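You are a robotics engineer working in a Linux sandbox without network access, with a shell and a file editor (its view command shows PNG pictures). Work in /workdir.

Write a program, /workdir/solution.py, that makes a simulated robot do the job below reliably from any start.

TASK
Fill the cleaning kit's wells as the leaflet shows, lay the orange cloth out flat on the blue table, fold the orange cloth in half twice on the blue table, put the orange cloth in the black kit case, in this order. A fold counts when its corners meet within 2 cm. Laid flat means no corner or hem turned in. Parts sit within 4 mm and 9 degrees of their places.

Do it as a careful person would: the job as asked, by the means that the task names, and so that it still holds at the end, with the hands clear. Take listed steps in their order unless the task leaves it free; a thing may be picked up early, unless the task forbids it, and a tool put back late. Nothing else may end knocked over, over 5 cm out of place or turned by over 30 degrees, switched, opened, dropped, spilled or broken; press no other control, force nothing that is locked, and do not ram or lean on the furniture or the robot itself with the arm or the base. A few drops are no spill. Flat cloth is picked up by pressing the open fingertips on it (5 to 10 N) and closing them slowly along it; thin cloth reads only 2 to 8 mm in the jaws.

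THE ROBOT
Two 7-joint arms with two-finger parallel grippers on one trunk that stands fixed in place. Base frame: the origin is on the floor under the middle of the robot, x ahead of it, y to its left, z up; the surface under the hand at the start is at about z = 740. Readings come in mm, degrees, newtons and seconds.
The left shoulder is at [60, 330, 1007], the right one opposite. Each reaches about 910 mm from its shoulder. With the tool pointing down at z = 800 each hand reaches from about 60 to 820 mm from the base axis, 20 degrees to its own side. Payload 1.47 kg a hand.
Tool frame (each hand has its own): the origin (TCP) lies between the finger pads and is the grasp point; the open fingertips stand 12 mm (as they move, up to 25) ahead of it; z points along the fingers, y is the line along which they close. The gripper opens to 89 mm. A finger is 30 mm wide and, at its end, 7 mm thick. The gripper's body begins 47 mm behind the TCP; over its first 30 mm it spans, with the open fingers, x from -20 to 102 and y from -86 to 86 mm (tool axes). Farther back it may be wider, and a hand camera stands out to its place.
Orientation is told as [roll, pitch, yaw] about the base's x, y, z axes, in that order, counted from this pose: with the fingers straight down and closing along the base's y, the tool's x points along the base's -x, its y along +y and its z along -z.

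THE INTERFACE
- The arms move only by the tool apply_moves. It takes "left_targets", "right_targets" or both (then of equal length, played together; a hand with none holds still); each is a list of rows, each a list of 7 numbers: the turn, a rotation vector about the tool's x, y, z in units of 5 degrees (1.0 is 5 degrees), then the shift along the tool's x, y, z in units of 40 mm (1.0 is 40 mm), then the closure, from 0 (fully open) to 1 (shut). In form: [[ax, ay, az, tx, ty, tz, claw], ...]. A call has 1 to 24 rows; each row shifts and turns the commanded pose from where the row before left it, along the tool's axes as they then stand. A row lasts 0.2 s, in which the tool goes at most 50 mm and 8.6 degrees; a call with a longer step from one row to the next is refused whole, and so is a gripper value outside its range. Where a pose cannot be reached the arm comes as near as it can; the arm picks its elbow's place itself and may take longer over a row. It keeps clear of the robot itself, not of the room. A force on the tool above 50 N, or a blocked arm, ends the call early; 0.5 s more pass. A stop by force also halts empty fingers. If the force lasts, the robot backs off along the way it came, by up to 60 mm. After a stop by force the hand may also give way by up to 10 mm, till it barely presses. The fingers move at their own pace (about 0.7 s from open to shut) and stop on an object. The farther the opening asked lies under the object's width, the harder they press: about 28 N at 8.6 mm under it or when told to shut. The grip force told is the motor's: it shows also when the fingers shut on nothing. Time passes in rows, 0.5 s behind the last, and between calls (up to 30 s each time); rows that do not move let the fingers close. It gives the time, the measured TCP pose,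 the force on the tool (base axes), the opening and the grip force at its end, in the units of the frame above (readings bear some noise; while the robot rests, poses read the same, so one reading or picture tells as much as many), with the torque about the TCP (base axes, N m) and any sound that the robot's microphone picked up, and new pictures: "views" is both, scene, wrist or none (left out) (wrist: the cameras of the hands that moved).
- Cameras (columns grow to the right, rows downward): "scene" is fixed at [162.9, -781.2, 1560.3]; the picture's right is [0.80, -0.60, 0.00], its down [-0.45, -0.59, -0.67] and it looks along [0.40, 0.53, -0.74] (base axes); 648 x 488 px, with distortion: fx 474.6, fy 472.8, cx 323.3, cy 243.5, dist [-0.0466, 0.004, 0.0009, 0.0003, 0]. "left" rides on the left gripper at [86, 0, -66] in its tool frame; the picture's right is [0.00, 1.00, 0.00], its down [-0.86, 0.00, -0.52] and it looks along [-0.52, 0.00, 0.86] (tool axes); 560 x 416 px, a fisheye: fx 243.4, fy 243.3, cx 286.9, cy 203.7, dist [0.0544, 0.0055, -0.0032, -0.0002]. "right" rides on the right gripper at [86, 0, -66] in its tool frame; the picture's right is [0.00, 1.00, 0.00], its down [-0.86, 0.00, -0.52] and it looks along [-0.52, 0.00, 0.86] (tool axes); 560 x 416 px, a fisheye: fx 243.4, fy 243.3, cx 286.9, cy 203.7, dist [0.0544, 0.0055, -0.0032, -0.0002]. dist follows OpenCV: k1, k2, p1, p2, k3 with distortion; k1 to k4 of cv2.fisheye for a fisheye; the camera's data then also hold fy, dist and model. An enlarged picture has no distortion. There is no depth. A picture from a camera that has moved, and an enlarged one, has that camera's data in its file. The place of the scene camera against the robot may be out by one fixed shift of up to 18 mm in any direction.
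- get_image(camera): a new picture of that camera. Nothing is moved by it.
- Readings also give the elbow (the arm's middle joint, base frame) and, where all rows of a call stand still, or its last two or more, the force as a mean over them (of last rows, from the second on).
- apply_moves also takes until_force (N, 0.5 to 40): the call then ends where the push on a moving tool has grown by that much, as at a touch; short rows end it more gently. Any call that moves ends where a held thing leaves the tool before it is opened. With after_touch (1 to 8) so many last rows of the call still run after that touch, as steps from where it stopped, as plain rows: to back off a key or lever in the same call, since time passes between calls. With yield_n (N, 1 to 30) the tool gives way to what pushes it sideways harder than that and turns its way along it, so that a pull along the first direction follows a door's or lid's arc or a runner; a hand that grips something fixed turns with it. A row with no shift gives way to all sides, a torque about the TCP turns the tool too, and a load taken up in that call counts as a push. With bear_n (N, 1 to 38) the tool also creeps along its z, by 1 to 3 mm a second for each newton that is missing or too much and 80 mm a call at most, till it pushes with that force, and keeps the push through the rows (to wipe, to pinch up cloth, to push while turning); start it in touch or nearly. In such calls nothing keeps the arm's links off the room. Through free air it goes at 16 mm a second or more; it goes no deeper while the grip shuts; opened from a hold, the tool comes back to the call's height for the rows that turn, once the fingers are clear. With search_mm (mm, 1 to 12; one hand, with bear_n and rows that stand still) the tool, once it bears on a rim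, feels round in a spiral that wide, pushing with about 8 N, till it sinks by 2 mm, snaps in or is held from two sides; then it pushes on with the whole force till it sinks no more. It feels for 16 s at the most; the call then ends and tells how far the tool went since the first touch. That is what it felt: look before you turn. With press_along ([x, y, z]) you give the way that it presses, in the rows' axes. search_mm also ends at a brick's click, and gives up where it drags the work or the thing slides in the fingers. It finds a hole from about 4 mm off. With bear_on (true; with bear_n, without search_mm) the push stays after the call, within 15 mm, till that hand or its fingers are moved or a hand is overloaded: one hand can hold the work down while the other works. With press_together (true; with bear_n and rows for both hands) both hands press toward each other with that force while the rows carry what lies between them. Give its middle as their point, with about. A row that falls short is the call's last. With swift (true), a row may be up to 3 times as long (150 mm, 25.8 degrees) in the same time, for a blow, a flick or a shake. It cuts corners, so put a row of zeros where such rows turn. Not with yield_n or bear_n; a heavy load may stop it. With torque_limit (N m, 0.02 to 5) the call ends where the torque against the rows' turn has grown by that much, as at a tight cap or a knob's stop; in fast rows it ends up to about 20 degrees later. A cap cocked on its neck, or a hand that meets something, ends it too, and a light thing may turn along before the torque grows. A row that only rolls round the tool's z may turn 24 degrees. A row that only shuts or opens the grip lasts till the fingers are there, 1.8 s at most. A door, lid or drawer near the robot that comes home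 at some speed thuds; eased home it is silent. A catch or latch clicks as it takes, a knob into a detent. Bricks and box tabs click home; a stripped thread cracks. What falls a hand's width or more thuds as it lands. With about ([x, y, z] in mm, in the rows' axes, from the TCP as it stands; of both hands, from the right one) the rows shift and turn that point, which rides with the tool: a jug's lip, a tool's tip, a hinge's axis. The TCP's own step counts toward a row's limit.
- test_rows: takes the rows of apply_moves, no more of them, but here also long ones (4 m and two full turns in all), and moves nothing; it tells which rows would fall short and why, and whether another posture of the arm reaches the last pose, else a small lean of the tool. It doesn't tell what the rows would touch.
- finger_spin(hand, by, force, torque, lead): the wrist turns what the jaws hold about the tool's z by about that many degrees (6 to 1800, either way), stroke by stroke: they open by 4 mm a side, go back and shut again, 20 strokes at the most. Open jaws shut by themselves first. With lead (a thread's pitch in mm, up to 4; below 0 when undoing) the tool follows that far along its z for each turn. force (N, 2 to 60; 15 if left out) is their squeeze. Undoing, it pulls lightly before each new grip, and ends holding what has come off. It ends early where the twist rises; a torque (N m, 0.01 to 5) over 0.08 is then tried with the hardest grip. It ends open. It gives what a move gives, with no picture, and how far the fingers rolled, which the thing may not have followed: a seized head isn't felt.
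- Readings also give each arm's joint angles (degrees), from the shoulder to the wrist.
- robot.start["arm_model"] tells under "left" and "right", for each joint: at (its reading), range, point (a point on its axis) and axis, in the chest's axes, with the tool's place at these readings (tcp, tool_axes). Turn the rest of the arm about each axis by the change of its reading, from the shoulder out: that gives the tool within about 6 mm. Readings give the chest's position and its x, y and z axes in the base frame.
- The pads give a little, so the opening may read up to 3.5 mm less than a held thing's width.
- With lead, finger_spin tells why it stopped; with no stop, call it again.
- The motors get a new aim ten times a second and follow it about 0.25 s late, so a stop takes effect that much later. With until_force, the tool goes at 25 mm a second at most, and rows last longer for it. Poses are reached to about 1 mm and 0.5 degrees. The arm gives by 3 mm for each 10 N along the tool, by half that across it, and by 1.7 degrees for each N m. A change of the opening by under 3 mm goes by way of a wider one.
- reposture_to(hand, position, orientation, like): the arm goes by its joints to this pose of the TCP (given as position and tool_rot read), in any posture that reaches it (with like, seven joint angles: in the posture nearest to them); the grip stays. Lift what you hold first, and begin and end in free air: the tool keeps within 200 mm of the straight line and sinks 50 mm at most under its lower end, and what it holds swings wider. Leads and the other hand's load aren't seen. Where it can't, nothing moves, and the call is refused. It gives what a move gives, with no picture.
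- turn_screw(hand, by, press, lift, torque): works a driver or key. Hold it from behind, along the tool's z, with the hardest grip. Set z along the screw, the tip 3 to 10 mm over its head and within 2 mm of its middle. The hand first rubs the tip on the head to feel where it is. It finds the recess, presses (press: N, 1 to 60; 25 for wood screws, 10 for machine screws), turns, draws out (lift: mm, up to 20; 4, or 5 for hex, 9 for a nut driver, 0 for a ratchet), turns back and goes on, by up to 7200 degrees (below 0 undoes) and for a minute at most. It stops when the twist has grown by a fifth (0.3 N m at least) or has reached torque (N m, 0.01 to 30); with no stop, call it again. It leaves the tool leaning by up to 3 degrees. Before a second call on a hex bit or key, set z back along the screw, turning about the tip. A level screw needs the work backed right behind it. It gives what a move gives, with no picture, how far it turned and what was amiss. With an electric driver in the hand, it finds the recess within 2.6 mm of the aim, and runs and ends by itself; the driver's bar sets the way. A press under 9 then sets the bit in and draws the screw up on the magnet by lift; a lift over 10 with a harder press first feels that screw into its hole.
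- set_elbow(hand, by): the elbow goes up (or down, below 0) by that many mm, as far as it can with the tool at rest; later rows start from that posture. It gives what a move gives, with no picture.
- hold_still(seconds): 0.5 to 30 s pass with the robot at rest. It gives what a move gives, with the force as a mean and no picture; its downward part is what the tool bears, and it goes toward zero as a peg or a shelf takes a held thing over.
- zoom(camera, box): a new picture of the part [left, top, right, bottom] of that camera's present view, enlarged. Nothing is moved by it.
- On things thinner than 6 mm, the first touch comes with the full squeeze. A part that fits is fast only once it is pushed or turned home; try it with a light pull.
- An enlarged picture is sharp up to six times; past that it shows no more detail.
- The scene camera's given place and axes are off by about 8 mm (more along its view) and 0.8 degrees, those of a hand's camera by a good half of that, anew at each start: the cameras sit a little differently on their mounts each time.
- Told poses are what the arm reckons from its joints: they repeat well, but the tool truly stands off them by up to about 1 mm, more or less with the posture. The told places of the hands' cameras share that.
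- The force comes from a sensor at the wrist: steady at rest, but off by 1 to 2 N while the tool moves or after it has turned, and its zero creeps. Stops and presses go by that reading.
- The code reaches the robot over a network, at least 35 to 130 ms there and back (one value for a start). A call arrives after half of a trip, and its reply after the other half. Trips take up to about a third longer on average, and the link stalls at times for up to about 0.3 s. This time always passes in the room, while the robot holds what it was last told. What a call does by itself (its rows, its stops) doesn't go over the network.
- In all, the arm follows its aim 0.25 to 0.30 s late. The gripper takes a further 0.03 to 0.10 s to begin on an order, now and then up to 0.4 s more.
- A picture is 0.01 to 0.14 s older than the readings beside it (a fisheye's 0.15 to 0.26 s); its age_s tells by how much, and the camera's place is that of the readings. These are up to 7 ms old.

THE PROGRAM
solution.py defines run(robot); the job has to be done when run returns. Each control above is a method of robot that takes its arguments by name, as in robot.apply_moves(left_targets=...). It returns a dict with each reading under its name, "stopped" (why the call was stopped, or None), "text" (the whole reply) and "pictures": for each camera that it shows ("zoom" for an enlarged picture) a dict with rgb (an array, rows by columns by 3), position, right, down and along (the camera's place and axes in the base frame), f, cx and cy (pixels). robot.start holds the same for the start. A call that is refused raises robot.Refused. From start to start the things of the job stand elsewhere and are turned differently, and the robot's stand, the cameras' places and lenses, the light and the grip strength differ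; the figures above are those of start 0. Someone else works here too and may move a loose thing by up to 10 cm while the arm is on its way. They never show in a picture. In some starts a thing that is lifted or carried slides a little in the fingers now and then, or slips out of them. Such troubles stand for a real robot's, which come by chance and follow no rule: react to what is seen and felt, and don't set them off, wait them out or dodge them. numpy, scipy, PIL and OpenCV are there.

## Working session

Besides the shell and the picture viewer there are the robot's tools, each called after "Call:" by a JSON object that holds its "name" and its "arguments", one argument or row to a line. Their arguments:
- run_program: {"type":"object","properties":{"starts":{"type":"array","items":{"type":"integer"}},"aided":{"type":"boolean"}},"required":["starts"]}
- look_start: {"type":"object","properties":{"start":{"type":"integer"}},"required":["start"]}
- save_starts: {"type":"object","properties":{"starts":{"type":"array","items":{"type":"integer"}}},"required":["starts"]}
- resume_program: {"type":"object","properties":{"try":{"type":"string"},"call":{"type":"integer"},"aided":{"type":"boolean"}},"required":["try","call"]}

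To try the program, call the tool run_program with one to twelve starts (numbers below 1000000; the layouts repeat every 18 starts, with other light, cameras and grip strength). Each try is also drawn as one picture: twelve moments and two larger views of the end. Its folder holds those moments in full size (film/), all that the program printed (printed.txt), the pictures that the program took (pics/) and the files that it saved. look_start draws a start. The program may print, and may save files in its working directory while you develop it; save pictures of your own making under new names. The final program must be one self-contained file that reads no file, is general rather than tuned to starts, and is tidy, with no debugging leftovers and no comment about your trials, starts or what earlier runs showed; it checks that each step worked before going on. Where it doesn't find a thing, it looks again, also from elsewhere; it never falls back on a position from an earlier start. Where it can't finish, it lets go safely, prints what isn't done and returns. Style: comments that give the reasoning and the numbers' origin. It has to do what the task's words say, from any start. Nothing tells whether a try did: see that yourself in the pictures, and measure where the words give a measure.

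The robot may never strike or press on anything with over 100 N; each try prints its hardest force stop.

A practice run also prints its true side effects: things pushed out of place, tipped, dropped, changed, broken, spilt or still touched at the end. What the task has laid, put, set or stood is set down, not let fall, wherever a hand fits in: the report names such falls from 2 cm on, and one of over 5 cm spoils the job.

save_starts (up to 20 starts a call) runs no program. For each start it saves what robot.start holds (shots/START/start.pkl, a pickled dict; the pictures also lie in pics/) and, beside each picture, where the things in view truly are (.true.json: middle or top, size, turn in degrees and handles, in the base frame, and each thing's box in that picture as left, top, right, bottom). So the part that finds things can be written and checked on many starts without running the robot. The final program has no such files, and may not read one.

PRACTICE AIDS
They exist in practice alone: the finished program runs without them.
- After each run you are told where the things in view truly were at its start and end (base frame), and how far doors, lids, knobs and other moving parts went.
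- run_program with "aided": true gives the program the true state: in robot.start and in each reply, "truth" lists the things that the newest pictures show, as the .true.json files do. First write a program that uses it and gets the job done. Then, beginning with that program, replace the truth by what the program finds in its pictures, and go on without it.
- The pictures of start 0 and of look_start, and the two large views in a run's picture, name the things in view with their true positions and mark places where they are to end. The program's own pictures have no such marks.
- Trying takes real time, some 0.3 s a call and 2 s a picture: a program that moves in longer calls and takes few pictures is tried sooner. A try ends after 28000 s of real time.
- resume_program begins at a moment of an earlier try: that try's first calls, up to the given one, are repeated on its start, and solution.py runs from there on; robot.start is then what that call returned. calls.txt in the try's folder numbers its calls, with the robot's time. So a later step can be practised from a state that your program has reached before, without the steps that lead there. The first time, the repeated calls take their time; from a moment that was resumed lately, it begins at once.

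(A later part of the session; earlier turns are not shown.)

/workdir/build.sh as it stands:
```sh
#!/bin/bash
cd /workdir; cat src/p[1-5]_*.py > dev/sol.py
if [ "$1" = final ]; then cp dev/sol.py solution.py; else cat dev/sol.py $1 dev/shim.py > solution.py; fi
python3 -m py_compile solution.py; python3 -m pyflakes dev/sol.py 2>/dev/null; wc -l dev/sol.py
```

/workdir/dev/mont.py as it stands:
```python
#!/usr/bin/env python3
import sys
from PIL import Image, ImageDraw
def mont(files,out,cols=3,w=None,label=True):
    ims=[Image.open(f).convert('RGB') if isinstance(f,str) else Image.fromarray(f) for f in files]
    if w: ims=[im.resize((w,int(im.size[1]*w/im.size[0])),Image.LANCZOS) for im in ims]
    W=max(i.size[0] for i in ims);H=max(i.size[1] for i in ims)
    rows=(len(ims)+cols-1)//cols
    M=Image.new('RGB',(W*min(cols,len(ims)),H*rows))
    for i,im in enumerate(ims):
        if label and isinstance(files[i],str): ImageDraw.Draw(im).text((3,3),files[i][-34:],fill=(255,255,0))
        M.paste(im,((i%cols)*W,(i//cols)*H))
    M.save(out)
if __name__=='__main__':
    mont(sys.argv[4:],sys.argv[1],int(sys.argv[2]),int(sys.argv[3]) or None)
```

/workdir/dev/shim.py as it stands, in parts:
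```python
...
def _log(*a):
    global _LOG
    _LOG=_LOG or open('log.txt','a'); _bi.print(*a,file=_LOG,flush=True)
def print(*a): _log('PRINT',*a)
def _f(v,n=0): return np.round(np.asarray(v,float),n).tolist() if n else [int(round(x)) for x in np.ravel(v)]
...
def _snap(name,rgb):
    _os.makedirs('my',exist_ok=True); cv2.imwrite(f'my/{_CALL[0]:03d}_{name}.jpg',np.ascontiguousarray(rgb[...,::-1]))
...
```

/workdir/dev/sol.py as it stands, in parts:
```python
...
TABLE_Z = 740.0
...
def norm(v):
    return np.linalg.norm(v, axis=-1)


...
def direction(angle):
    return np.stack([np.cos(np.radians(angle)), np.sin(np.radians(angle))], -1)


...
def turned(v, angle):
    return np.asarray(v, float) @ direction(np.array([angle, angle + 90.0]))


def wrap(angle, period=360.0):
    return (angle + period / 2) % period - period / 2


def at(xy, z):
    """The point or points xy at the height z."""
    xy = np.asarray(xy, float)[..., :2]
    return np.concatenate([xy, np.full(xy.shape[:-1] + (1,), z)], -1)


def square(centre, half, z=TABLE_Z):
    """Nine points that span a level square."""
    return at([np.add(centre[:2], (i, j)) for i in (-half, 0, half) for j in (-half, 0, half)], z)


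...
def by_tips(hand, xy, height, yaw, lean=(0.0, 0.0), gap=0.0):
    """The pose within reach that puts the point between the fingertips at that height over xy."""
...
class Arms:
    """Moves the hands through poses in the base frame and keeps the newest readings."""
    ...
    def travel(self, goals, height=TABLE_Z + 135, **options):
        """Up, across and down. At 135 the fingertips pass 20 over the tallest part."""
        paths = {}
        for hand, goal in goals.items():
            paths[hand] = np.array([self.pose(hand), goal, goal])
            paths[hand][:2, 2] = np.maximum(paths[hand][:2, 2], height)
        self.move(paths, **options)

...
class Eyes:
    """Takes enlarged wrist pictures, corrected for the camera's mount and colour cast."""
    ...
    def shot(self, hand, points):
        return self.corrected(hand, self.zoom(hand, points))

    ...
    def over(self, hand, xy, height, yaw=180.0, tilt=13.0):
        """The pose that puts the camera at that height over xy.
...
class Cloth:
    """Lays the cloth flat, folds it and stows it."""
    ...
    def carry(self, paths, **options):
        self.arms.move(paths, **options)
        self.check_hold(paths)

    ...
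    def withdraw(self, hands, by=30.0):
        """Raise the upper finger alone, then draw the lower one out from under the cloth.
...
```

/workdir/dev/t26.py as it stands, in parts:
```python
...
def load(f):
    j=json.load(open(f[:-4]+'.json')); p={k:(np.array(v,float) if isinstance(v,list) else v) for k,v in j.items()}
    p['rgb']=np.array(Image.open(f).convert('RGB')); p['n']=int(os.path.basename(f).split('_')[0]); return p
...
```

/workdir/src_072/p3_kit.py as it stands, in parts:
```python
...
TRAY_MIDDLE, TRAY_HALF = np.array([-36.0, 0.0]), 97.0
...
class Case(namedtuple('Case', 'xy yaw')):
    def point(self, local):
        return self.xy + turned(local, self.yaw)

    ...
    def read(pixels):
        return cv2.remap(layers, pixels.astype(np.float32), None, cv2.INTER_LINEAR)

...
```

```bash
cd /workdir && cat src/p1_base.py
```

```text
"""Fill the cleaning kit, lay the orange cloth flat, fold it twice and put it in the case.

Things are found with the two wrist cameras, which are first calibrated on the grain of the
table. A pinch from above creases the cloth for good, and creased corners don't meet. So its
corners are slid out over the table's near edge and taken there, by both faces.

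Lengths are in mm, angles in degrees and forces in newtons, in the base frame.
"""
from collections import namedtuple
from contextlib import suppress
from itertools import combinations, permutations

import cv2
import numpy as np
from scipy.ndimage import gaussian_filter1d, map_coordinates
from scipy.optimize import least_squares
from scipy.spatial.transform import Rotation as Rot
from scipy.stats import siegelslopes

HANDS = ('left', 'right')
OTHER = {'left': 'right', 'right': 'left'}
SIDEWAYS = {'left': 1.0, 'right': -1.0}
ABREAST = {'left': 270.0, 'right': 90.0}  # yaws that close along x, with the cameras facing apart

# From the robot's description.
TABLE_Z = 740.0
MAX_GAP = 89.0
DOWN = np.diag([-1.0, 1.0, -1.0])  # the tool's axes at roll = pitch = yaw = 0
UP = np.eye(6)[2]  # added to a pose, raises it by 1 mm
SHOULDER = {'left': np.array([60.0, 330.0, 1007.0]), 'right': np.array([60.0, -330.0, 1007.0])}


class Setback(Exception):
    """A step did not go as planned; the caller looks again or gives up."""


# ---------------------------------------------------------------------------- geometry

def norm(v):
    return np.linalg.norm(v, axis=-1)


def unit(v):
    v = np.asarray(v, float)
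    return v / np.maximum(norm(v), 1e-9)[..., None]


def heading(v):
    return float(np.degrees(np.arctan2(v[1], v[0])))


def direction(angle):
    return np.stack([np.cos(np.radians(angle)), np.sin(np.radians(angle))], -1)


def left_of(v):
    return np.stack([-v[..., 1], v[..., 0]], -1)


def cross(a, b):
    return np.sum(left_of(a) * b, -1)


def turned(v, angle):
    return np.asarray(v, float) @ direction(np.array([angle, angle + 90.0]))


def wrap(angle, period=360.0):
    return (angle + period / 2) % period - period / 2


def at(xy, z):
    """The point or points xy at the height z."""
    xy = np.asarray(xy, float)[..., :2]
    return np.concatenate([xy, np.full(xy.shape[:-1] + (1,), z)], -1)


def square(centre, half, z=TABLE_Z):
    """Nine points that span a level square."""
    return at([np.add(centre[:2], (i, j)) for i in (-half, 0, half) for j in (-half, 0, half)], z)


def pose(point, yaw, lean=(0.0, 0.0)):
    """A tool pose [x, y, z, yaw, lean x, lean y].

    The yaw is not wrapped, so that it also tells how the last joint is wound. The fingers
    close along the heading yaw + 90 and point off the vertical toward the lean.
    """
    return np.array([*point[:3], yaw, *lean], float)


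def lean_matrix(lean):
    return Rot.from_rotvec([lean[1], -lean[0], 0.0], degrees=True).as_matrix()


def tool_axes(q):
    return lean_matrix(q[4:]) @ Rot.from_euler('z', q[3], degrees=True).as_matrix() @ DOWN


def tip_length(gap):
    """How far the fingertips stand ahead of the TCP, as measured by touching the table."""
    return float(np.interp(gap, [0, 15, 30, 50, 70, 89], [24.6, 25.2, 25.2, 22.9, 18.8, 12.3]))


def mid_yaw(hand, point):
    """The yaw at which the last joint is in the middle of its range of 175 either way."""
    return 180.0 + heading(point[:2] - SHOULDER[hand][:2])


def closing_along(hand, xy, way):
    """Of the two yaws that close the jaws along that way, the one that winds the wrist less."""
    middle = mid_yaw(hand, xy)
    return middle + wrap(heading(way) + 90 - middle, 180)


def stretch(hand, q):
    """Shoulder to wrist. By the arm model the wrist lies 247 behind the TCP and 76 aside."""
    z = tool_axes(q)[:, 2]
    v = q[:3] - 247.0 * z - SHOULDER[hand]
    return float(np.hypot(v @ z, norm(v - (v @ z) * z) - 76.0))


def within_reach(hand, q):
    """The pose, leant away from the shoulder till the arm is 25 short of its full 649."""
    q = np.array(q, float)
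    for _ in range(45):
        if stretch(hand, q) > 624.0:
            q[4:] += unit(q[:2] - SHOULDER[hand][:2])
    return q


def by_tips(hand, xy, height, yaw, lean=(0.0, 0.0), gap=0.0):
    """The pose within reach that puts the point between the fingertips at that height over xy."""
    tips = at(xy, TABLE_Z + height)
    q = pose(tips, yaw, lean)
    for _ in range(2):
        q = within_reach(hand, q)
        q[:3] = tips - tool_axes(q)[:, 2] * tip_length(gap)
    return q


# -------------------------------------------------------------------------------- arms

class Arms:
    """Moves the hands through poses in the base frame and keeps the newest readings."""

    def __init__(self, robot):
        self.robot = robot
        self.state = dict(robot.hold_still(seconds=0.5))
        self.opening = {hand: self.gap(hand) for hand in HANDS}

    def order(self, control, **arguments):
        try:
            self.state.update(control(**arguments))
        except self.robot.Refused as refusal:
            raise Setback(refusal) from None

    def gap(self, hand):
        return self.state[hand + '_finger_gap']

    def force(self, hand):
        return np.array(self.state[hand + '_ft_force'], float)

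    def tcp(self, hand):
        return np.array(self.state[hand + '_position'], float)

    def tips(self, hand):
        return self.tcp(hand) + self.axes(hand)[:, 2] * tip_length(self.gap(hand))

    def axes(self, hand):
        return Rot.from_euler('xyz', self.state[hand + '_tool_rot'], degrees=True).as_matrix() @ DOWN

    def pose(self, hand):
        """The present pose; the last joint's reading tells which turn the yaw is in."""
        point, axes = self.tcp(hand), self.axes(hand)
        lean = unit(axes[:2, 2]) * np.degrees(np.arccos(np.clip(-axes[2, 2], -1, 1)))
        yaw = heading((lean_matrix(lean).T @ axes @ DOWN)[:, 0])
        last_joint = self.state[hand + '_joint angles'][6]
        wound = mid_yaw(hand, point) + (last_joint if hand == 'left' else -last_joint)
        return pose(point, wound + wrap(yaw - wound), lean)

    def rows(self, paths, step, turn, gaps):
        """Rows of at most `step` mm and `turn` degrees that keep the hands in time."""
        dense = {hand: [self.pose(hand)] for hand in paths}
        for goals in zip(*(np.atleast_2d(path) for path in paths.values())):
            ways = [within_reach(hand, goal) - dense[hand][-1] for hand, goal in zip(paths, goals)]
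            count = max(max(norm(w[:3]) / step, (abs(w[3]) + norm(w[4:])) / turn) for w in ways)
            shares = np.linspace(0, 1, max(int(np.ceil(count)), 1) + 1)[1:]
            for hand, way in zip(paths, ways):
                dense[hand] += list(dense[hand][-1] + np.outer(shares, way))
        rows = {hand: [] for hand in paths}
        for hand, poses in dense.items():
            openings = np.linspace(self.opening[hand], gaps.get(hand, self.opening[hand]), len(poses))
            for a, b, gap in zip(poses, poses[1:], openings[1:]):
                back = tool_axes(a).T
                spin = Rot.from_matrix(back @ tool_axes(b)).as_rotvec(degrees=True)
                rows[hand].append([*spin / 5, *back @ (b[:3] - a[:3]) / 40, self.claw(gap)])
        return rows

    @staticmethod
    def claw(gap):
        return np.clip(1 - gap / MAX_GAP, 0, 1)

    def play(self, rows, **options):
        """Send the rows, 24 to a call. Gives the reason if they were cut short."""
        for first in range(0, len(next(iter(rows.values()))), 24):
            chunk = {hand: np.array(r[first:first + 24], float) for hand, r in rows.items()}
            targets = {hand + '_targets': r.tolist() for hand, r in chunk.items()}
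            self.order(self.robot.apply_moves, **targets, **options)
            self.opening.update({hand: (1 - r[-1, 6]) * MAX_GAP for hand, r in chunk.items()})
            if self.state['stopped']:
                break
        return self.state['stopped']

    def feel(self, paths, step=45.0, turn=8.0, gaps=None, **options):
        """A move that may well be stopped, as by a touch. A row may go 50 mm and 8.6 degrees."""
        return self.play(self.rows(paths, step, turn, gaps or {}), **options)

    def move(self, paths, **options):
        """A move that has to arrive, within the 12 mm that an arm gives under 40 N."""
        goals = {hand: np.atleast_2d(path)[-1] for hand, path in paths.items()}
        empty = all(self.opening[hand] > 1 for hand in paths)
        stopped = self.feel(paths, **options)
        if empty and 'left the tool' in (stopped or ''):  # cloth that was only touched counts as held
            stopped = self.feel(goals, **options)
        if stopped:
            raise Setback(stopped)
        for hand, goal in goals.items():
            if norm(self.tcp(hand) - goal[:3]) > 12:
                raise Setback(f'the {hand} hand fell short of its goal')

    def shifted(self, hand, xy=(0.0, 0.0), z=0.0):
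        return self.pose(hand) + [xy[0], xy[1], z, 0, 0, 0]

    def grip(self, gaps, rows=1, **options):
        """Set the openings with the hands at rest."""
        ramps = {hand: np.linspace(self.opening[hand], gap, rows + 1)[1:] for hand, gap in gaps.items()}
        still = {hand: [[0] * 6 + [self.claw(g)] for g in ramp] for hand, ramp in ramps.items()}
        return self.play(still, **options)

    def bear(self, hands, force):
        """Creep out of free air till the fingers press with that force.

        Gives what to ask for to keep it up: the sensor's zero creeps by up to 3 N.
        """
        def pushes():
            return np.array([-self.axes(hand)[:, 2] @ self.force(hand) for hand in hands])

        free = pushes()
        asked = float(max(force + free.max(), 1))
        for _ in range(4):
            self.grip({hand: self.opening[hand] for hand in hands}, rows=8, bear_n=asked)
            if min(pushes() - free) > 0.7 * force:
                break
        return asked

    def travel(self, goals, height=TABLE_Z + 135, **options):
        """Up, across and down. At 135 the fingertips pass 20 over the tallest part."""
        paths = {}
        for hand, goal in goals.items():
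            paths[hand] = np.array([self.pose(hand), goal, goal])
            paths[hand][:2, 2] = np.maximum(paths[hand][:2, 2], height)
        self.move(paths, **options)

    def set_down(self, hand):
        """Lower whatever the hand still holds till it bears, and let go."""
        if self.opening[hand] < 1 < self.gap(hand):
            self.feel({hand: self.shifted(hand, z=TABLE_Z + 40 - self.tcp(hand)[2])}, step=5, until_force=5)
            self.grip({hand: self.gap(hand) + 30})

    def park(self, hand):
        """Take the hand out of the other one's way and view, and above the leaflet, which stands 265 high."""
        goal = pose([400, SIDEWAYS[hand] * 480 + 100, 1020], ABREAST[hand])
        if norm(self.tcp(hand) - goal[:3]) > 20:
            try:
                self.travel({hand: goal})
            except Setback:
                self.reposture(hand, goal)
            self.straighten(hand)

    def straighten(self, hand):
        """Over many moves the upper arm rolls, till the elbow hangs down to the table; undo that."""
        if abs(self.state[hand + '_joint angles'][2]) > 30:
            with suppress(Setback):
                self.reposture(hand, self.pose(hand))

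    def reposture(self, hand, q, like=None):
        """Go to a pose by the joints; by default in the plain elbow-up posture, which reaches the whole table."""
        sign, middle = -SIDEWAYS[hand], mid_yaw(hand, q)
        like = like or [sign * (middle - 180), -10, 0, 120, 0, 70, sign * float(middle - q[3])]
        angles = Rot.from_matrix(tool_axes(q) @ DOWN).as_euler('xyz', degrees=True)
        self.order(self.robot.reposture_to, hand=hand, position=q[:3].tolist(), orientation=angles.tolist(), like=like)
```

```bash
cd /workdir && tail -22 runs/072_start300/calls.txt | cut -c1-200; grep -n "class Eyes" -A75 src/p2*.py
```

```text
319 718.7 s reposture_to
320 720.7 s apply_moves
321 720.8 s zoom
322 724.9 s apply_moves
323 730.9 s apply_moves
324 731.8 s apply_moves
325 732.6 s apply_moves
326 732.7 s zoom
327 737.6 s apply_moves
328 743.1 s apply_moves
329 744.4 s apply_moves
330 749.8 s apply_moves
331 752.1 s apply_moves
332 754.1 s apply_moves
333 757.0 s apply_moves
334 759.4 s apply_moves
335 759.5 s zoom
336 761.4 s apply_moves
337 761.5 s zoom
338 763.4 s apply_moves
339 763.5 s zoom
340 767.9 s apply_moves
128:class Eyes:
129-    """Takes enlarged wrist pictures, corrected for the camera's mount and colour cast."""
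130-
131-    def __init__(self, arms):
132-        self.arms = arms
133-        self.mount = {hand: np.zeros(6) for hand in HANDS}
134-        self.gain = {hand: np.ones(3) for hand in HANDS}
135-        self.lens = {'scene': arms.robot.get_image(camera='scene')['pictures']['scene']}  # a hand's in its tool frame
136-        for hand in HANDS:
137-            pic, axes = arms.robot.get_image(camera=hand)['pictures'][hand], arms.axes(hand)
138-            right, down, along = camera_axes(pic) @ axes
139-            place = (pic['position'] - arms.tcp(hand)) @ axes
140-            self.lens[hand] = dict(pic, position=place, right=right, down=down, along=along)
141-
142-    def zoom(self, camera, points):
143-        """A raw picture that just holds these points."""
144-        lens = self.lens[camera]
145-        if camera in HANDS:
146-            points = (points - self.arms.tcp(camera)) @ self.arms.axes(camera)
147-        pixels = project(lens, points)
148-        size = np.array(lens['rgb'].shape[1::-1])
149-        low = np.clip(pixels.min(0), 0, size - 20)
150-        box = [int(v) for v in (*low, *np.clip(pixels.max(0), low + 20, size))]
151-        return self.arms.robot.zoom(camera=camera, box=box)['pictures']['zoom']
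152-
153-    def shot(self, hand, points):
154-        return self.corrected(hand, self.zoom(hand, points))
155-
156-    def corrected(self, hand, pic):
157-        rgb = np.clip(pic['rgb'] * self.gain[hand], 0, 255).astype(np.uint8)
158-        return remounted(dict(pic, rgb=rgb), self.mount[hand])
159-
160-    def over(self, hand, xy, height, yaw=180.0, tilt=13.0):
161-        """The pose that puts the camera at that height over xy.
162-
163-        The fingers hide the lower part of the view; a tilt of 13 centres the rest on xy.
164-        """
165-        q = pose(at(xy, TABLE_Z + height), yaw, -tilt * direction(yaw))
166-        q[:3] -= tool_axes(q) @ self.lens[hand]['position']
167-        return q
168-
169-    def stations(self, hand, xy, height, spread):
170-        """Three poses in a triangle over xy, so that height shows as parallax in any direction."""
171-        apex = -1.4 if xy[0] > 450 else 1.4  # on the side where the arm has room
172-        poses = [self.over(hand, xy + spread * np.array([ahead, aside]), height, tilt=13 - 10 * ahead)
173-                 for ahead, aside in ((0, -1), (apex, 0), (0, 1))]
174-        return poses if self.arms.tcp(hand)[1] < xy[1] else poses[::-1]
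175-
176-    def views(self, hand, xy, half, height=450.0):
177-        """Three pictures of the square round xy, each from some 15 degrees off the vertical."""
178-        pics = []
179-        for q in self.stations(hand, np.asarray(xy[:2], float), height, 0.27 * height):
180-            with suppress(Setback):  # a picture from as far as the hand got will do
181-                self.arms.travel({hand: q}, gaps={hand: MAX_GAP})
182-            if not pics:
183-                self.arms.straighten(hand)
184-            pics.append(self.shot(hand, square(xy, half)))
185-        return pics
186-
187-    def calibrate(self):
188-        """Find the mount errors that make four views of the table agree. Gives the views."""
189-        # Each hand looks at the middle of its own reach, far enough apart to move at the same time.
190-        centre = {'left': np.array([520.0, 260.0]), 'right': np.array([540.0, -200.0])}
191-        pics = {hand: [] for hand in HANDS}
192-        for aside, turn, height in ((0, -90, 450), (-120, 0, 450), (120, 0, 450), (0, 90, 340)):
193-            goals = {hand: self.over(hand, centre[hand] + (0, aside), height, 180 + sign * turn)
194-                     for hand, sign in zip(HANDS, (1, -1))}
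195-            if not pics['left']:
196-                for hand in HANDS:
197-                    self.arms.reposture(hand, goals[hand])
198-            self.arms.move(goals, gaps=dict.fromkeys(HANDS, MAX_GAP))
199-            for hand in HANDS:
200-                pics[hand].append(self.zoom(hand, square(centre[hand], 0.7 * height)))
201-        for hand in HANDS:
202-            table = np.concatenate([pic['rgb'][coloured(pic['rgb'], 'table')] for pic in pics[hand]])
203-            if len(table) < 10000:
```

```bash
cd /workdir
cat > dev/e14.py <<'E'


def run(robot):
    import fcntl
    with open('/workdir/dev/queue', 'r+') as f:
        fcntl.flock(f, fcntl.LOCK_EX); L = f.read().strip().split('\n'); f.seek(0); f.truncate(); f.write('\n'.join(L[1:]))
    _log('VARIANT', L[0]); v = eval('dict(' + L[0] + ')')
    arms = Arms(robot); arms.opening['right'] = 0
    eyes = Eyes(arms); hand = 'right'
    t = _TRUTH['black kit case']; case = Case(np.array(t['centre'][:2]), t['yaw'])
    tray, skew = case.point(TRAY_MIDDLE), wrap(case.yaw, 90)
    _log('TRAY', tray, skew)
    c = Cloth.__new__(Cloth); c.arms, c.eyes = arms, eyes
    stops = [by_tips(hand, tray + turned(s[0], skew), s[1], s[2] + skew,
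                     (s[4] if len(s) > 4 else 45) * direction((s[3] if len(s) > 3 else 450 - s[2]) + skew)) for s in v['p']]
    c.carry({hand: [by_tips(hand, tray + (40, 150), 250, 160, (-42, 15)), stops[0]]}, step=25)
    q = eyes.over('left', tray + (130, 440), 200, 260, tilt=-25)
    arms.travel({'left': q})
    box = np.vstack([square(tray + (20, 0), 125), square(tray + (20, 0), 100, TABLE_Z + 200)])
    _snap('s', eyes.shot('left', box)['rgb'])
    for s in stops[1:]:
        c.carry({hand: s}, step=v.get('step', 10))
        _snap('s', eyes.shot('left', box)['rgb'])
    c.withdraw([hand], 26)
    _snap('s', eyes.shot('left', square(tray, 110))['rgb'])
    arms.travel({hand: eyes.over(hand, tray + (0, 90), 330)}, gaps={hand: 89})
    _snap('t', eyes.shot(hand, square(tray, 115))['rgb'])
    K = np.array(_TRUTH['orange cloth']['own_corners'])
    _log('END', _f(K - at(tray, TABLE_Z)), 'MAX', round(norm(K[:, None] - K).max()), _TRUTH['orange cloth'])
E
echo "p=[((80,-66),240,225),((80,-66),195,225),((49,-44),165,220),((18,-22),135,215),((-11,-3),102,205),((-40,16),70,195),((-73,37),18,182)]" > dev/queue
sed -n 40,56p src/p3_kit.py; ./build.sh dev/e14.py
```

```text
    return np.array(points), np.array(normals)


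class Case(namedtuple('Case', 'xy yaw')):
    def point(self, local):
        return self.xy + turned(local, self.yaw)

    def front(self):
        """The heading of the side with the slot."""
        return self.yaw - 90

    def distance(self, points):
        """How far the points lie outside the case."""
        return norm(np.maximum(abs(turned(points - self.xy, -self.yaw)) - CASE_HALF, 0))

    def within(self, points, middle, half):
        return np.all(abs(turned(points[..., :2] - self.xy, -self.yaw) - middle) < half, -1)
1732 dev/sol.py
```

Call:
{"name": "resume_program", "arguments": {
  "try": "072_start300",
  "call": 327,
  "aided": true
}}

```text
start 300: the program ran to its end; ended at 739 s after 4 calls; force stops 0; side effects: kit cloth is still touched; picture: runs/073_start300/film.png
truly, at the start (base frame, mm): solvent bottle middle [794.0, -396.0, 784.0], turned -179.0 degrees; swab tube middle [676.0, -80.0, 781.0], turned 154.0 degrees; reel cleaner middle [739.0, -269.0, 776.0], turned -77.0 degrees; orange cloth middle [608.0, 244.0, 763.0], its own corners [[561.0, 323.0, 760.0], [554.0, 251.0, 743.0], [529.0, 212.0, 741.0], [677.0, 309.0, 741.0]], 21% lying open; blue table top [730.0, 50.0, 740.0], turned -90.0 degrees; black kit case top [540.0, -204.0, 744.0], turned -90.0 degrees
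truly, at the end (base frame, mm): solvent bottle middle [602.0, -341.0, 787.0], turned -90.0 degrees; swab tube middle [542.0, -343.0, 785.0], turned -92.0 degrees; reel cleaner middle [481.0, -342.0, 780.0], turned -90.0 degrees; orange cloth middle [483.0, 169.0, 903.0], its own corners [[492.0, 158.0, 999.0], [488.0, 164.0, 1000.0], [489.0, 165.0, 1003.0], [485.0, 165.0, 999.0]], 8% lying open; blue table top [730.0, 50.0, 740.0], turned -90.0 degrees; black kit case top [540.0, -204.0, 744.0], turned -90.0 degrees
```

```bash
cd /workdir; cat runs/073_start300/log.txt | cut -c1-900; f=$(ls shots/*/pics/*scene.true.json | head -1); grep -o '{"name": "black kit[^}]*}' $f || python3 -c "
import json;print([t for t in json.load(open('$f')) if 'kit' in t['name']])"
```

```text
VARIANT p=[((80,-66),240,225),((80,-66),195,225),((49,-44),165,220),((18,-22),135,215),((-11,-3),102,205),((-40,16),70,195),((-73,37),18,182)]
1 738.7 __init__   
CRASH Traceback (most recent call last): ¦   File "solution.py", line 1812, in run ¦     try: _run(_Spy(robot)) ¦          ~~~~^^^^^^^^^^^^^ ¦   File "solution.py", line 1742, in run ¦     t = _TRUTH['black kit case']; case = Case(np.array(t['centre'][:2]), t['yaw']) ¦         ~~~~~~^^^^^^^^^^^^^^^^^^ ¦ KeyError: 'black kit case' ¦ 
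END
{"name": "black kit case", "top": [490.0, -204.0, 744.0], "size": [198.0, 194.0], "yaw": -90.0}
{"name": "black kit case", "centre": [490.0, -240.0, 755.0], "size": [280.0, 204.0, 30.0], "yaw": -90.0, "tilt": 0, "foot_top_z": [740.0, 770.0], "box": [218, 218, 373, 354]}
```

```bash
cd /workdir && python3 - <<'E'
s=open('dev/e14.py').read()
s=s.replace("""    t = _TRUTH['black kit case']; case = Case(np.array(t['centre'][:2]), t['yaw'])
    tray, skew = case.point(TRAY_MIDDLE), wrap(case.yaw, 90)
""","""    tray, skew = np.array([540., -204.]), 0
""").replace("""    K = np.array(_TRUTH['orange cloth']['own_corners'])
    _log('END', _f(K - at(tray, TABLE_Z)), 'MAX', round(norm(K[:, None] - K).max()), _TRUTH['orange cloth'])
""","")
open('dev/e14.py','w').write(s)
E
echo "p=[((80,-66),240,225),((80,-66),195,225),((49,-44),165,220),((18,-22),135,215),((-11,-3),102,205),((-40,16),70,195),((-73,37),18,182)]" > dev/queue
./build.sh dev/e14.py
```

```text
1732 dev/sol.py
```

Call:
{"name": "resume_program", "arguments": {
  "try": "072_start300",
  "call": 327,
  "aided": true
}}

```text
start 300: the program ran to its end; ended at 769 s after 25 calls; force stops 0; side effects: none; picture: runs/074_start300/film.png
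truly, at the start (base frame, mm): solvent bottle middle [794.0, -396.0, 784.0], turned -179.0 degrees; swab tube middle [676.0, -80.0, 781.0], turned 154.0 degrees; reel cleaner middle [739.0, -269.0, 776.0], turned -77.0 degrees; orange cloth middle [608.0, 244.0, 763.0], its own corners [[561.0, 323.0, 760.0], [554.0, 251.0, 743.0], [529.0, 212.0, 741.0], [677.0, 309.0, 741.0]], 21% lying open; blue table top [730.0, 50.0, 740.0], turned -90.0 degrees; black kit case top [540.0, -204.0, 744.0], turned -90.0 degrees
truly, at the end (base frame, mm): solvent bottle middle [602.0, -341.0, 787.0], turned -90.0 degrees; swab tube middle [542.0, -343.0, 785.0], turned -92.0 degrees; reel cleaner middle [481.0, -342.0, 780.0], turned -90.0 degrees; orange cloth middle [525.0, -199.0, 754.0], its own corners [[468.0, -127.0, 754.0], [464.0, -127.0, 747.0], [461.0, -125.0, 745.0], [462.0, -136.0, 754.0]], 23% lying open; blue table top [730.0, 50.0, 740.0], turned -90.0 degrees; black kit case top [540.0, -204.0, 744.0], turned -90.0 degrees; black kit case middle [540.0, -240.0, 755.0], turned -90.0 degrees; leaflet middle [954.0, -189.0, 873.0], turned -87.0 degrees
```

```bash
cd /workdir; d=$(ls -d runs/*_start300 | tail -1); cat $d/log.txt | cut -c1-260; python3 dev/mont.py pics/a.png 3 600 $d/my/*_[st].jpg
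```

```text
VARIANT p=[((80,-66),240,225),((80,-66),195,225),((49,-44),165,220),((18,-22),135,215),((-11,-3),102,205),((-40,16),70,195),((-73,37),18,182)]
1 738.7 __init__   
TRAY [ 540. -204.] 0
5 744.5 carry>order  r[618, -221, 1003][9, -23, -149] g4.3 F[0, -1, 0] J[18, 41, -1, 52, -14, 107, -17, 1192]   |orange ([621, -218, 1015, 615, -221, 1013, 613, -221, 1015, 617, -222, 1012], 0.08)
6 745.7 carry>order  r[625, -258, 1002][13, -30, -139] g4.3 F[0, 0, 1] J[19, 40, -2, 57, -23, 104, -29, 1200]   |orange ([628, -252, 1013, 622, -257, 1012, 620, -257, 1014, 625, -257, 1011], 0.08)
7 749.2 travel>order  l[650, 132, 914][0, -25, -100] g87.6 F[-1, 0, 0] J[16, 33, -8, 83, 31, 68, 77, 1225]   |orange ([627, -253, 1012, 622, -258, 1011, 620, -258, 1014, 624, -258, 1010], 0.08)
9 751.2 carry>order  r[627, -258, 956][10, -33, -138] g4.3 F[0, -1, 2] J[19, 45, -2, 56, -22, 104, -29, 1179]   |orange ([630, -253, 966, 624, -257, 966, 622, -257, 968, 627, -257, 964], 0.09)
10 shot>zoom  |orange ([630, -253, 966, 624, -257, 965, 622, -257, 968, 627, -258, 964], 0.09)
11 753.0 carry>order  r[598, -235, 923][13, -39, -145] g4.3 F[0, -1, 2] J[22, 49, -3, 56, -22, 109, -21, 1160]   |orange ([602, -229, 932, 597, -233, 933, 595, -233, 936, 599, -234, 931], 0.1)
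13 755.0 carry>order  r[568, -211, 892][19, -42, -152] g4.3 F[0, -1, 1] J[27, 49, -6, 62, -20, 108, -12, 1162]   |orange ([573, -205, 901, 567, -209, 901, 565, -208, 904, 569, -210, 900], 0.13)
15 756.8 carry>order  r[536, -192, 860][32, -33, -164] g4.3 F[0, -1, 1] J[33, 41, -7, 81, -22, 95, 7, 1195]   |orange ([539, -185, 869, 533, -188, 869, 531, -187, 871, 535, -189, 868], 0.17)
17 758.8 carry>order  r[505, -171, 826][41, -21, -173] g4.3 F[0, -1, 0] J[40, 38, -8, 93, -24, 86, 27, 1208]   |orange ([506, -163, 835, 500, -166, 834, 498, -165, 835, 502, -167, 834], 0.2)
19 760.9 carry>order  r[467, -150, 776][45, -2, -179] g4.3 F[0, -1, 1] J[48, 35, -10, 107, -29, 72, 54, 1216]   |orange ([467, -142, 785, 462, -144, 781, 459, -143, 782, 462, -146, 783], 0.22)
20 shot>zoom  |orange ([467, -142, 785, 462, -144, 781, 459, -142, 782, 462, -146, 782], 0.22)
21 763.1 withdraw>order  r[467, -161, 788][45, -3, -179] g40.1 F[0, -1, 1] J[47, 33, -10, 109, -29, 73, 53, 1225]   |orange ([469, -145, 789, 463, -144, 784, 459, -141, 781, 463, -153, 787], 0.23)
22 766.0 withdraw>order  r[469, -125, 868][45, -3, -179] g39.6 F[-1, -1, 0] J[50, 28, -9, 101, -27, 85, 50, 1240]   |orange ([468, -127, 754, 464, -127, 747, 461, -125, 745, 462, -136, 754], 0.23)
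24 768.6 travel>order  r[471, -114, 986][0, 13, -180] g88.8 F[0, 0, 0] J[42, -10, -11, 128, -11, 51, 37, 1304]  
END
```

View /workdir/pics/a.png

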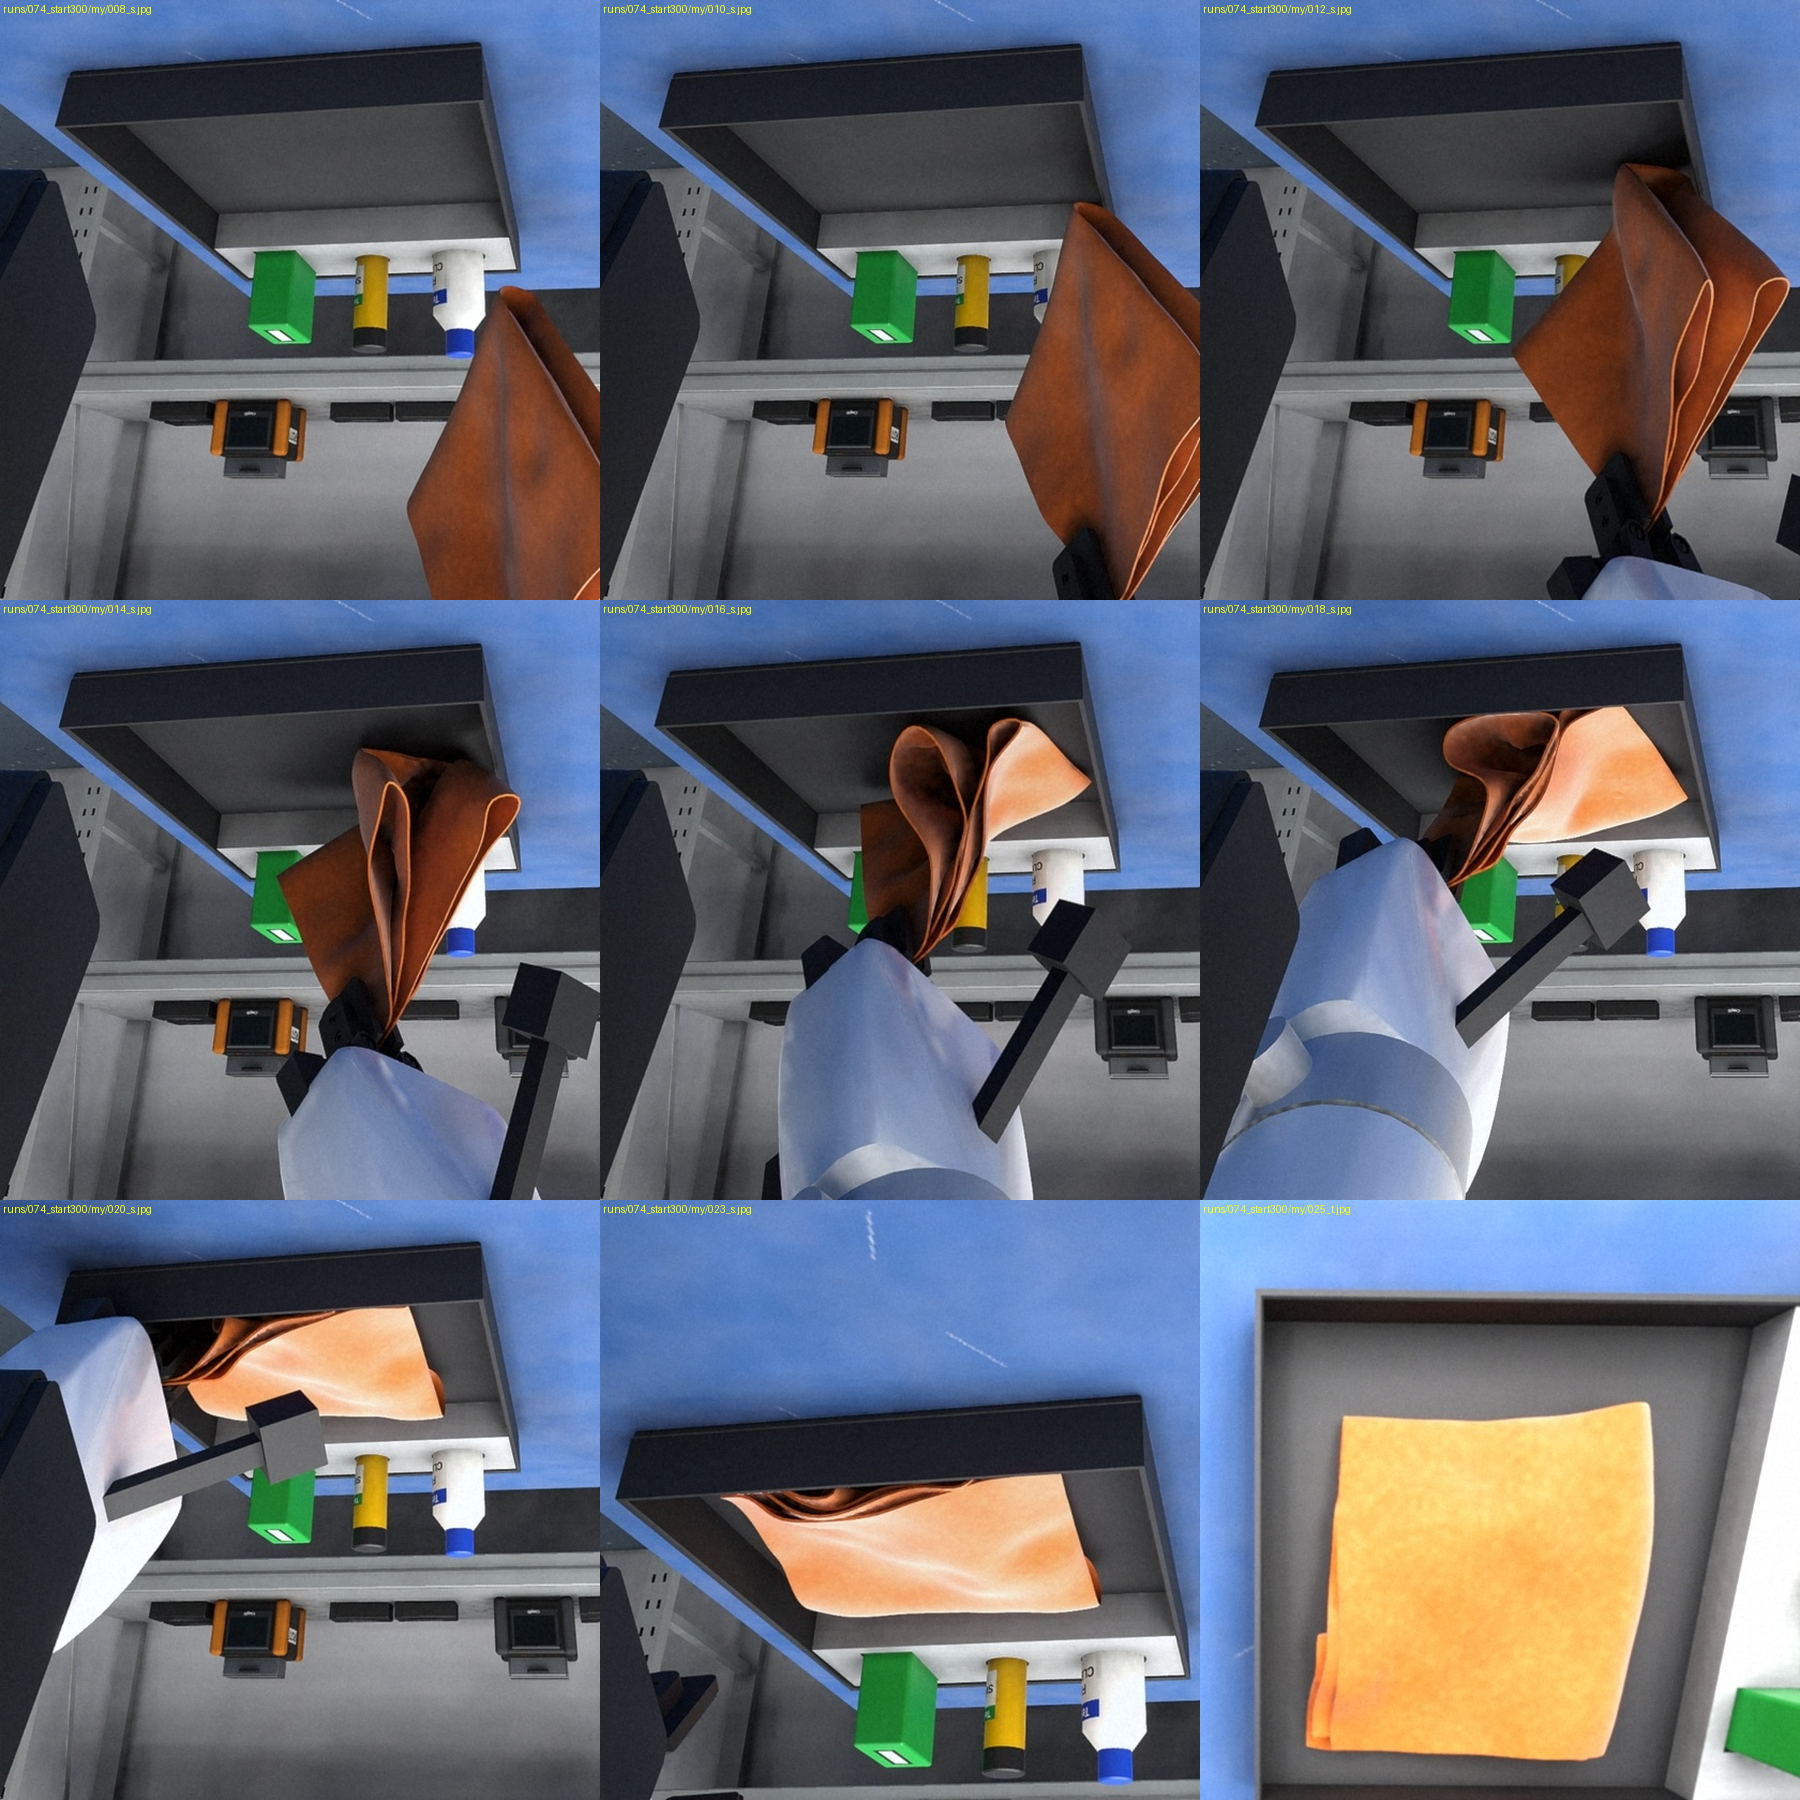

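```bash
cd /workdir && sed -i "s/\['rgb'\])$/['rgb'][::-1, ::-1])/; s/(130, 440), 200, 260, tilt=-25/(130, 440), 270, 260, tilt=-20/" dev/e14.py && sed -i "s/square(tray, 115))\['rgb'\]\[::-1, ::-1\]/square(tray, 115))['rgb']/" dev/e14.py && cat > dev/queue <<'E'
p=[((85,-66),240,225),((85,-66),185,225),((72,-20),150,225),((52,22),112,220),((-15,42),70,200),((-73,37),18,182)]
p=[((135,-66),240,240),((135,-66),180,240),((70,-30),115,235),((15,5),75,220),((-35,25),50,200),((-73,37),18,182)]
E
./build.sh dev/e14.py; cat > dev/M <<'E'
#!/bin/bash
cd /workdir; f=""; for d in $(ls -d runs/[0-9]* | sort | tail -$1); do grep -h "CRASH\|REFUSED\|VARIANT" $d/log.txt | cut -c1-500; f="$f $(ls $d/my/*_[st].jpg | tail -${2:-6})"; done; python3 dev/mont.py pics/a.png ${3:-6} ${4:-320} $f; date
E
chmod +x dev/M
```

```text
1732 dev/sol.py
```

Call:
{"name": "resume_program", "arguments": {
  "try": "072_start300",
  "call": 327
}}

```text
start 300: the program ran to its end; ended at 768 s after 23 calls; force stops 0; side effects: none; picture: runs/075_start300/film.png
truly, at the start (base frame, mm): solvent bottle middle [794.0, -396.0, 784.0], turned -179.0 degrees; swab tube middle [676.0, -80.0, 781.0], turned 154.0 degrees; reel cleaner middle [739.0, -269.0, 776.0], turned -77.0 degrees; orange cloth middle [608.0, 244.0, 763.0], its own corners [[561.0, 323.0, 760.0], [554.0, 251.0, 743.0], [529.0, 212.0, 741.0], [677.0, 309.0, 741.0]], 21% lying open; blue table top [730.0, 50.0, 740.0], turned -90.0 degrees; black kit case top [540.0, -204.0, 744.0], turned -90.0 degrees
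truly, at the end (base frame, mm): solvent bottle middle [602.0, -341.0, 787.0], turned -90.0 degrees; swab tube middle [542.0, -343.0, 785.0], turned -92.0 degrees; reel cleaner middle [481.0, -342.0, 780.0], turned -90.0 degrees; orange cloth middle [535.0, -185.0, 750.0], its own corners [[456.0, -131.0, 750.0], [449.0, -134.0, 747.0], [448.0, -131.0, 745.0], [452.0, -141.0, 753.0]], 25% lying open; blue table top [730.0, 50.0, 740.0], turned -90.0 degrees; black kit case top [540.0, -204.0, 744.0], turned -90.0 degrees; black kit case middle [540.0, -240.0, 755.0], turned -90.0 degrees
```

Call:
{"name": "resume_program", "arguments": {
  "try": "072_start300",
  "call": 327
}}

```text
start 300: the program ran to its end; ended at 769 s after 23 calls; force stops 0; side effects: none; picture: runs/076_start300/film.png
truly, at the start (base frame, mm): solvent bottle middle [794.0, -396.0, 784.0], turned -179.0 degrees; swab tube middle [676.0, -80.0, 781.0], turned 154.0 degrees; reel cleaner middle [739.0, -269.0, 776.0], turned -77.0 degrees; orange cloth middle [608.0, 244.0, 763.0], its own corners [[561.0, 323.0, 760.0], [554.0, 251.0, 743.0], [529.0, 212.0, 741.0], [677.0, 309.0, 741.0]], 21% lying open; blue table top [730.0, 50.0, 740.0], turned -90.0 degrees; black kit case top [540.0, -204.0, 744.0], turned -90.0 degrees
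truly, at the end (base frame, mm): solvent bottle middle [602.0, -341.0, 787.0], turned -90.0 degrees; swab tube middle [542.0, -343.0, 785.0], turned -92.0 degrees; reel cleaner middle [481.0, -342.0, 780.0], turned -90.0 degrees; orange cloth middle [534.0, -188.0, 748.0], its own corners [[460.0, -127.0, 752.0], [454.0, -129.0, 747.0], [453.0, -128.0, 745.0], [455.0, -138.0, 753.0]], 26% lying open; blue table top [730.0, 50.0, 740.0], turned -90.0 degrees; black kit case top [540.0, -204.0, 744.0], turned -90.0 degrees; black kit case middle [540.0, -240.0, 755.0], turned -90.0 degrees
```

```bash
cd /workdir && dev/M 2 6 3 480
```

```text
VARIANT p=[((85,-66),240,225),((85,-66),185,225),((72,-20),150,225),((52,22),112,220),((-15,42),70,200),((-73,37),18,182)]
VARIANT p=[((135,-66),240,240),((135,-66),180,240),((70,-30),115,235),((15,5),75,220),((-35,25),50,200),((-73,37),18,182)]
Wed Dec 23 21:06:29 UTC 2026
```

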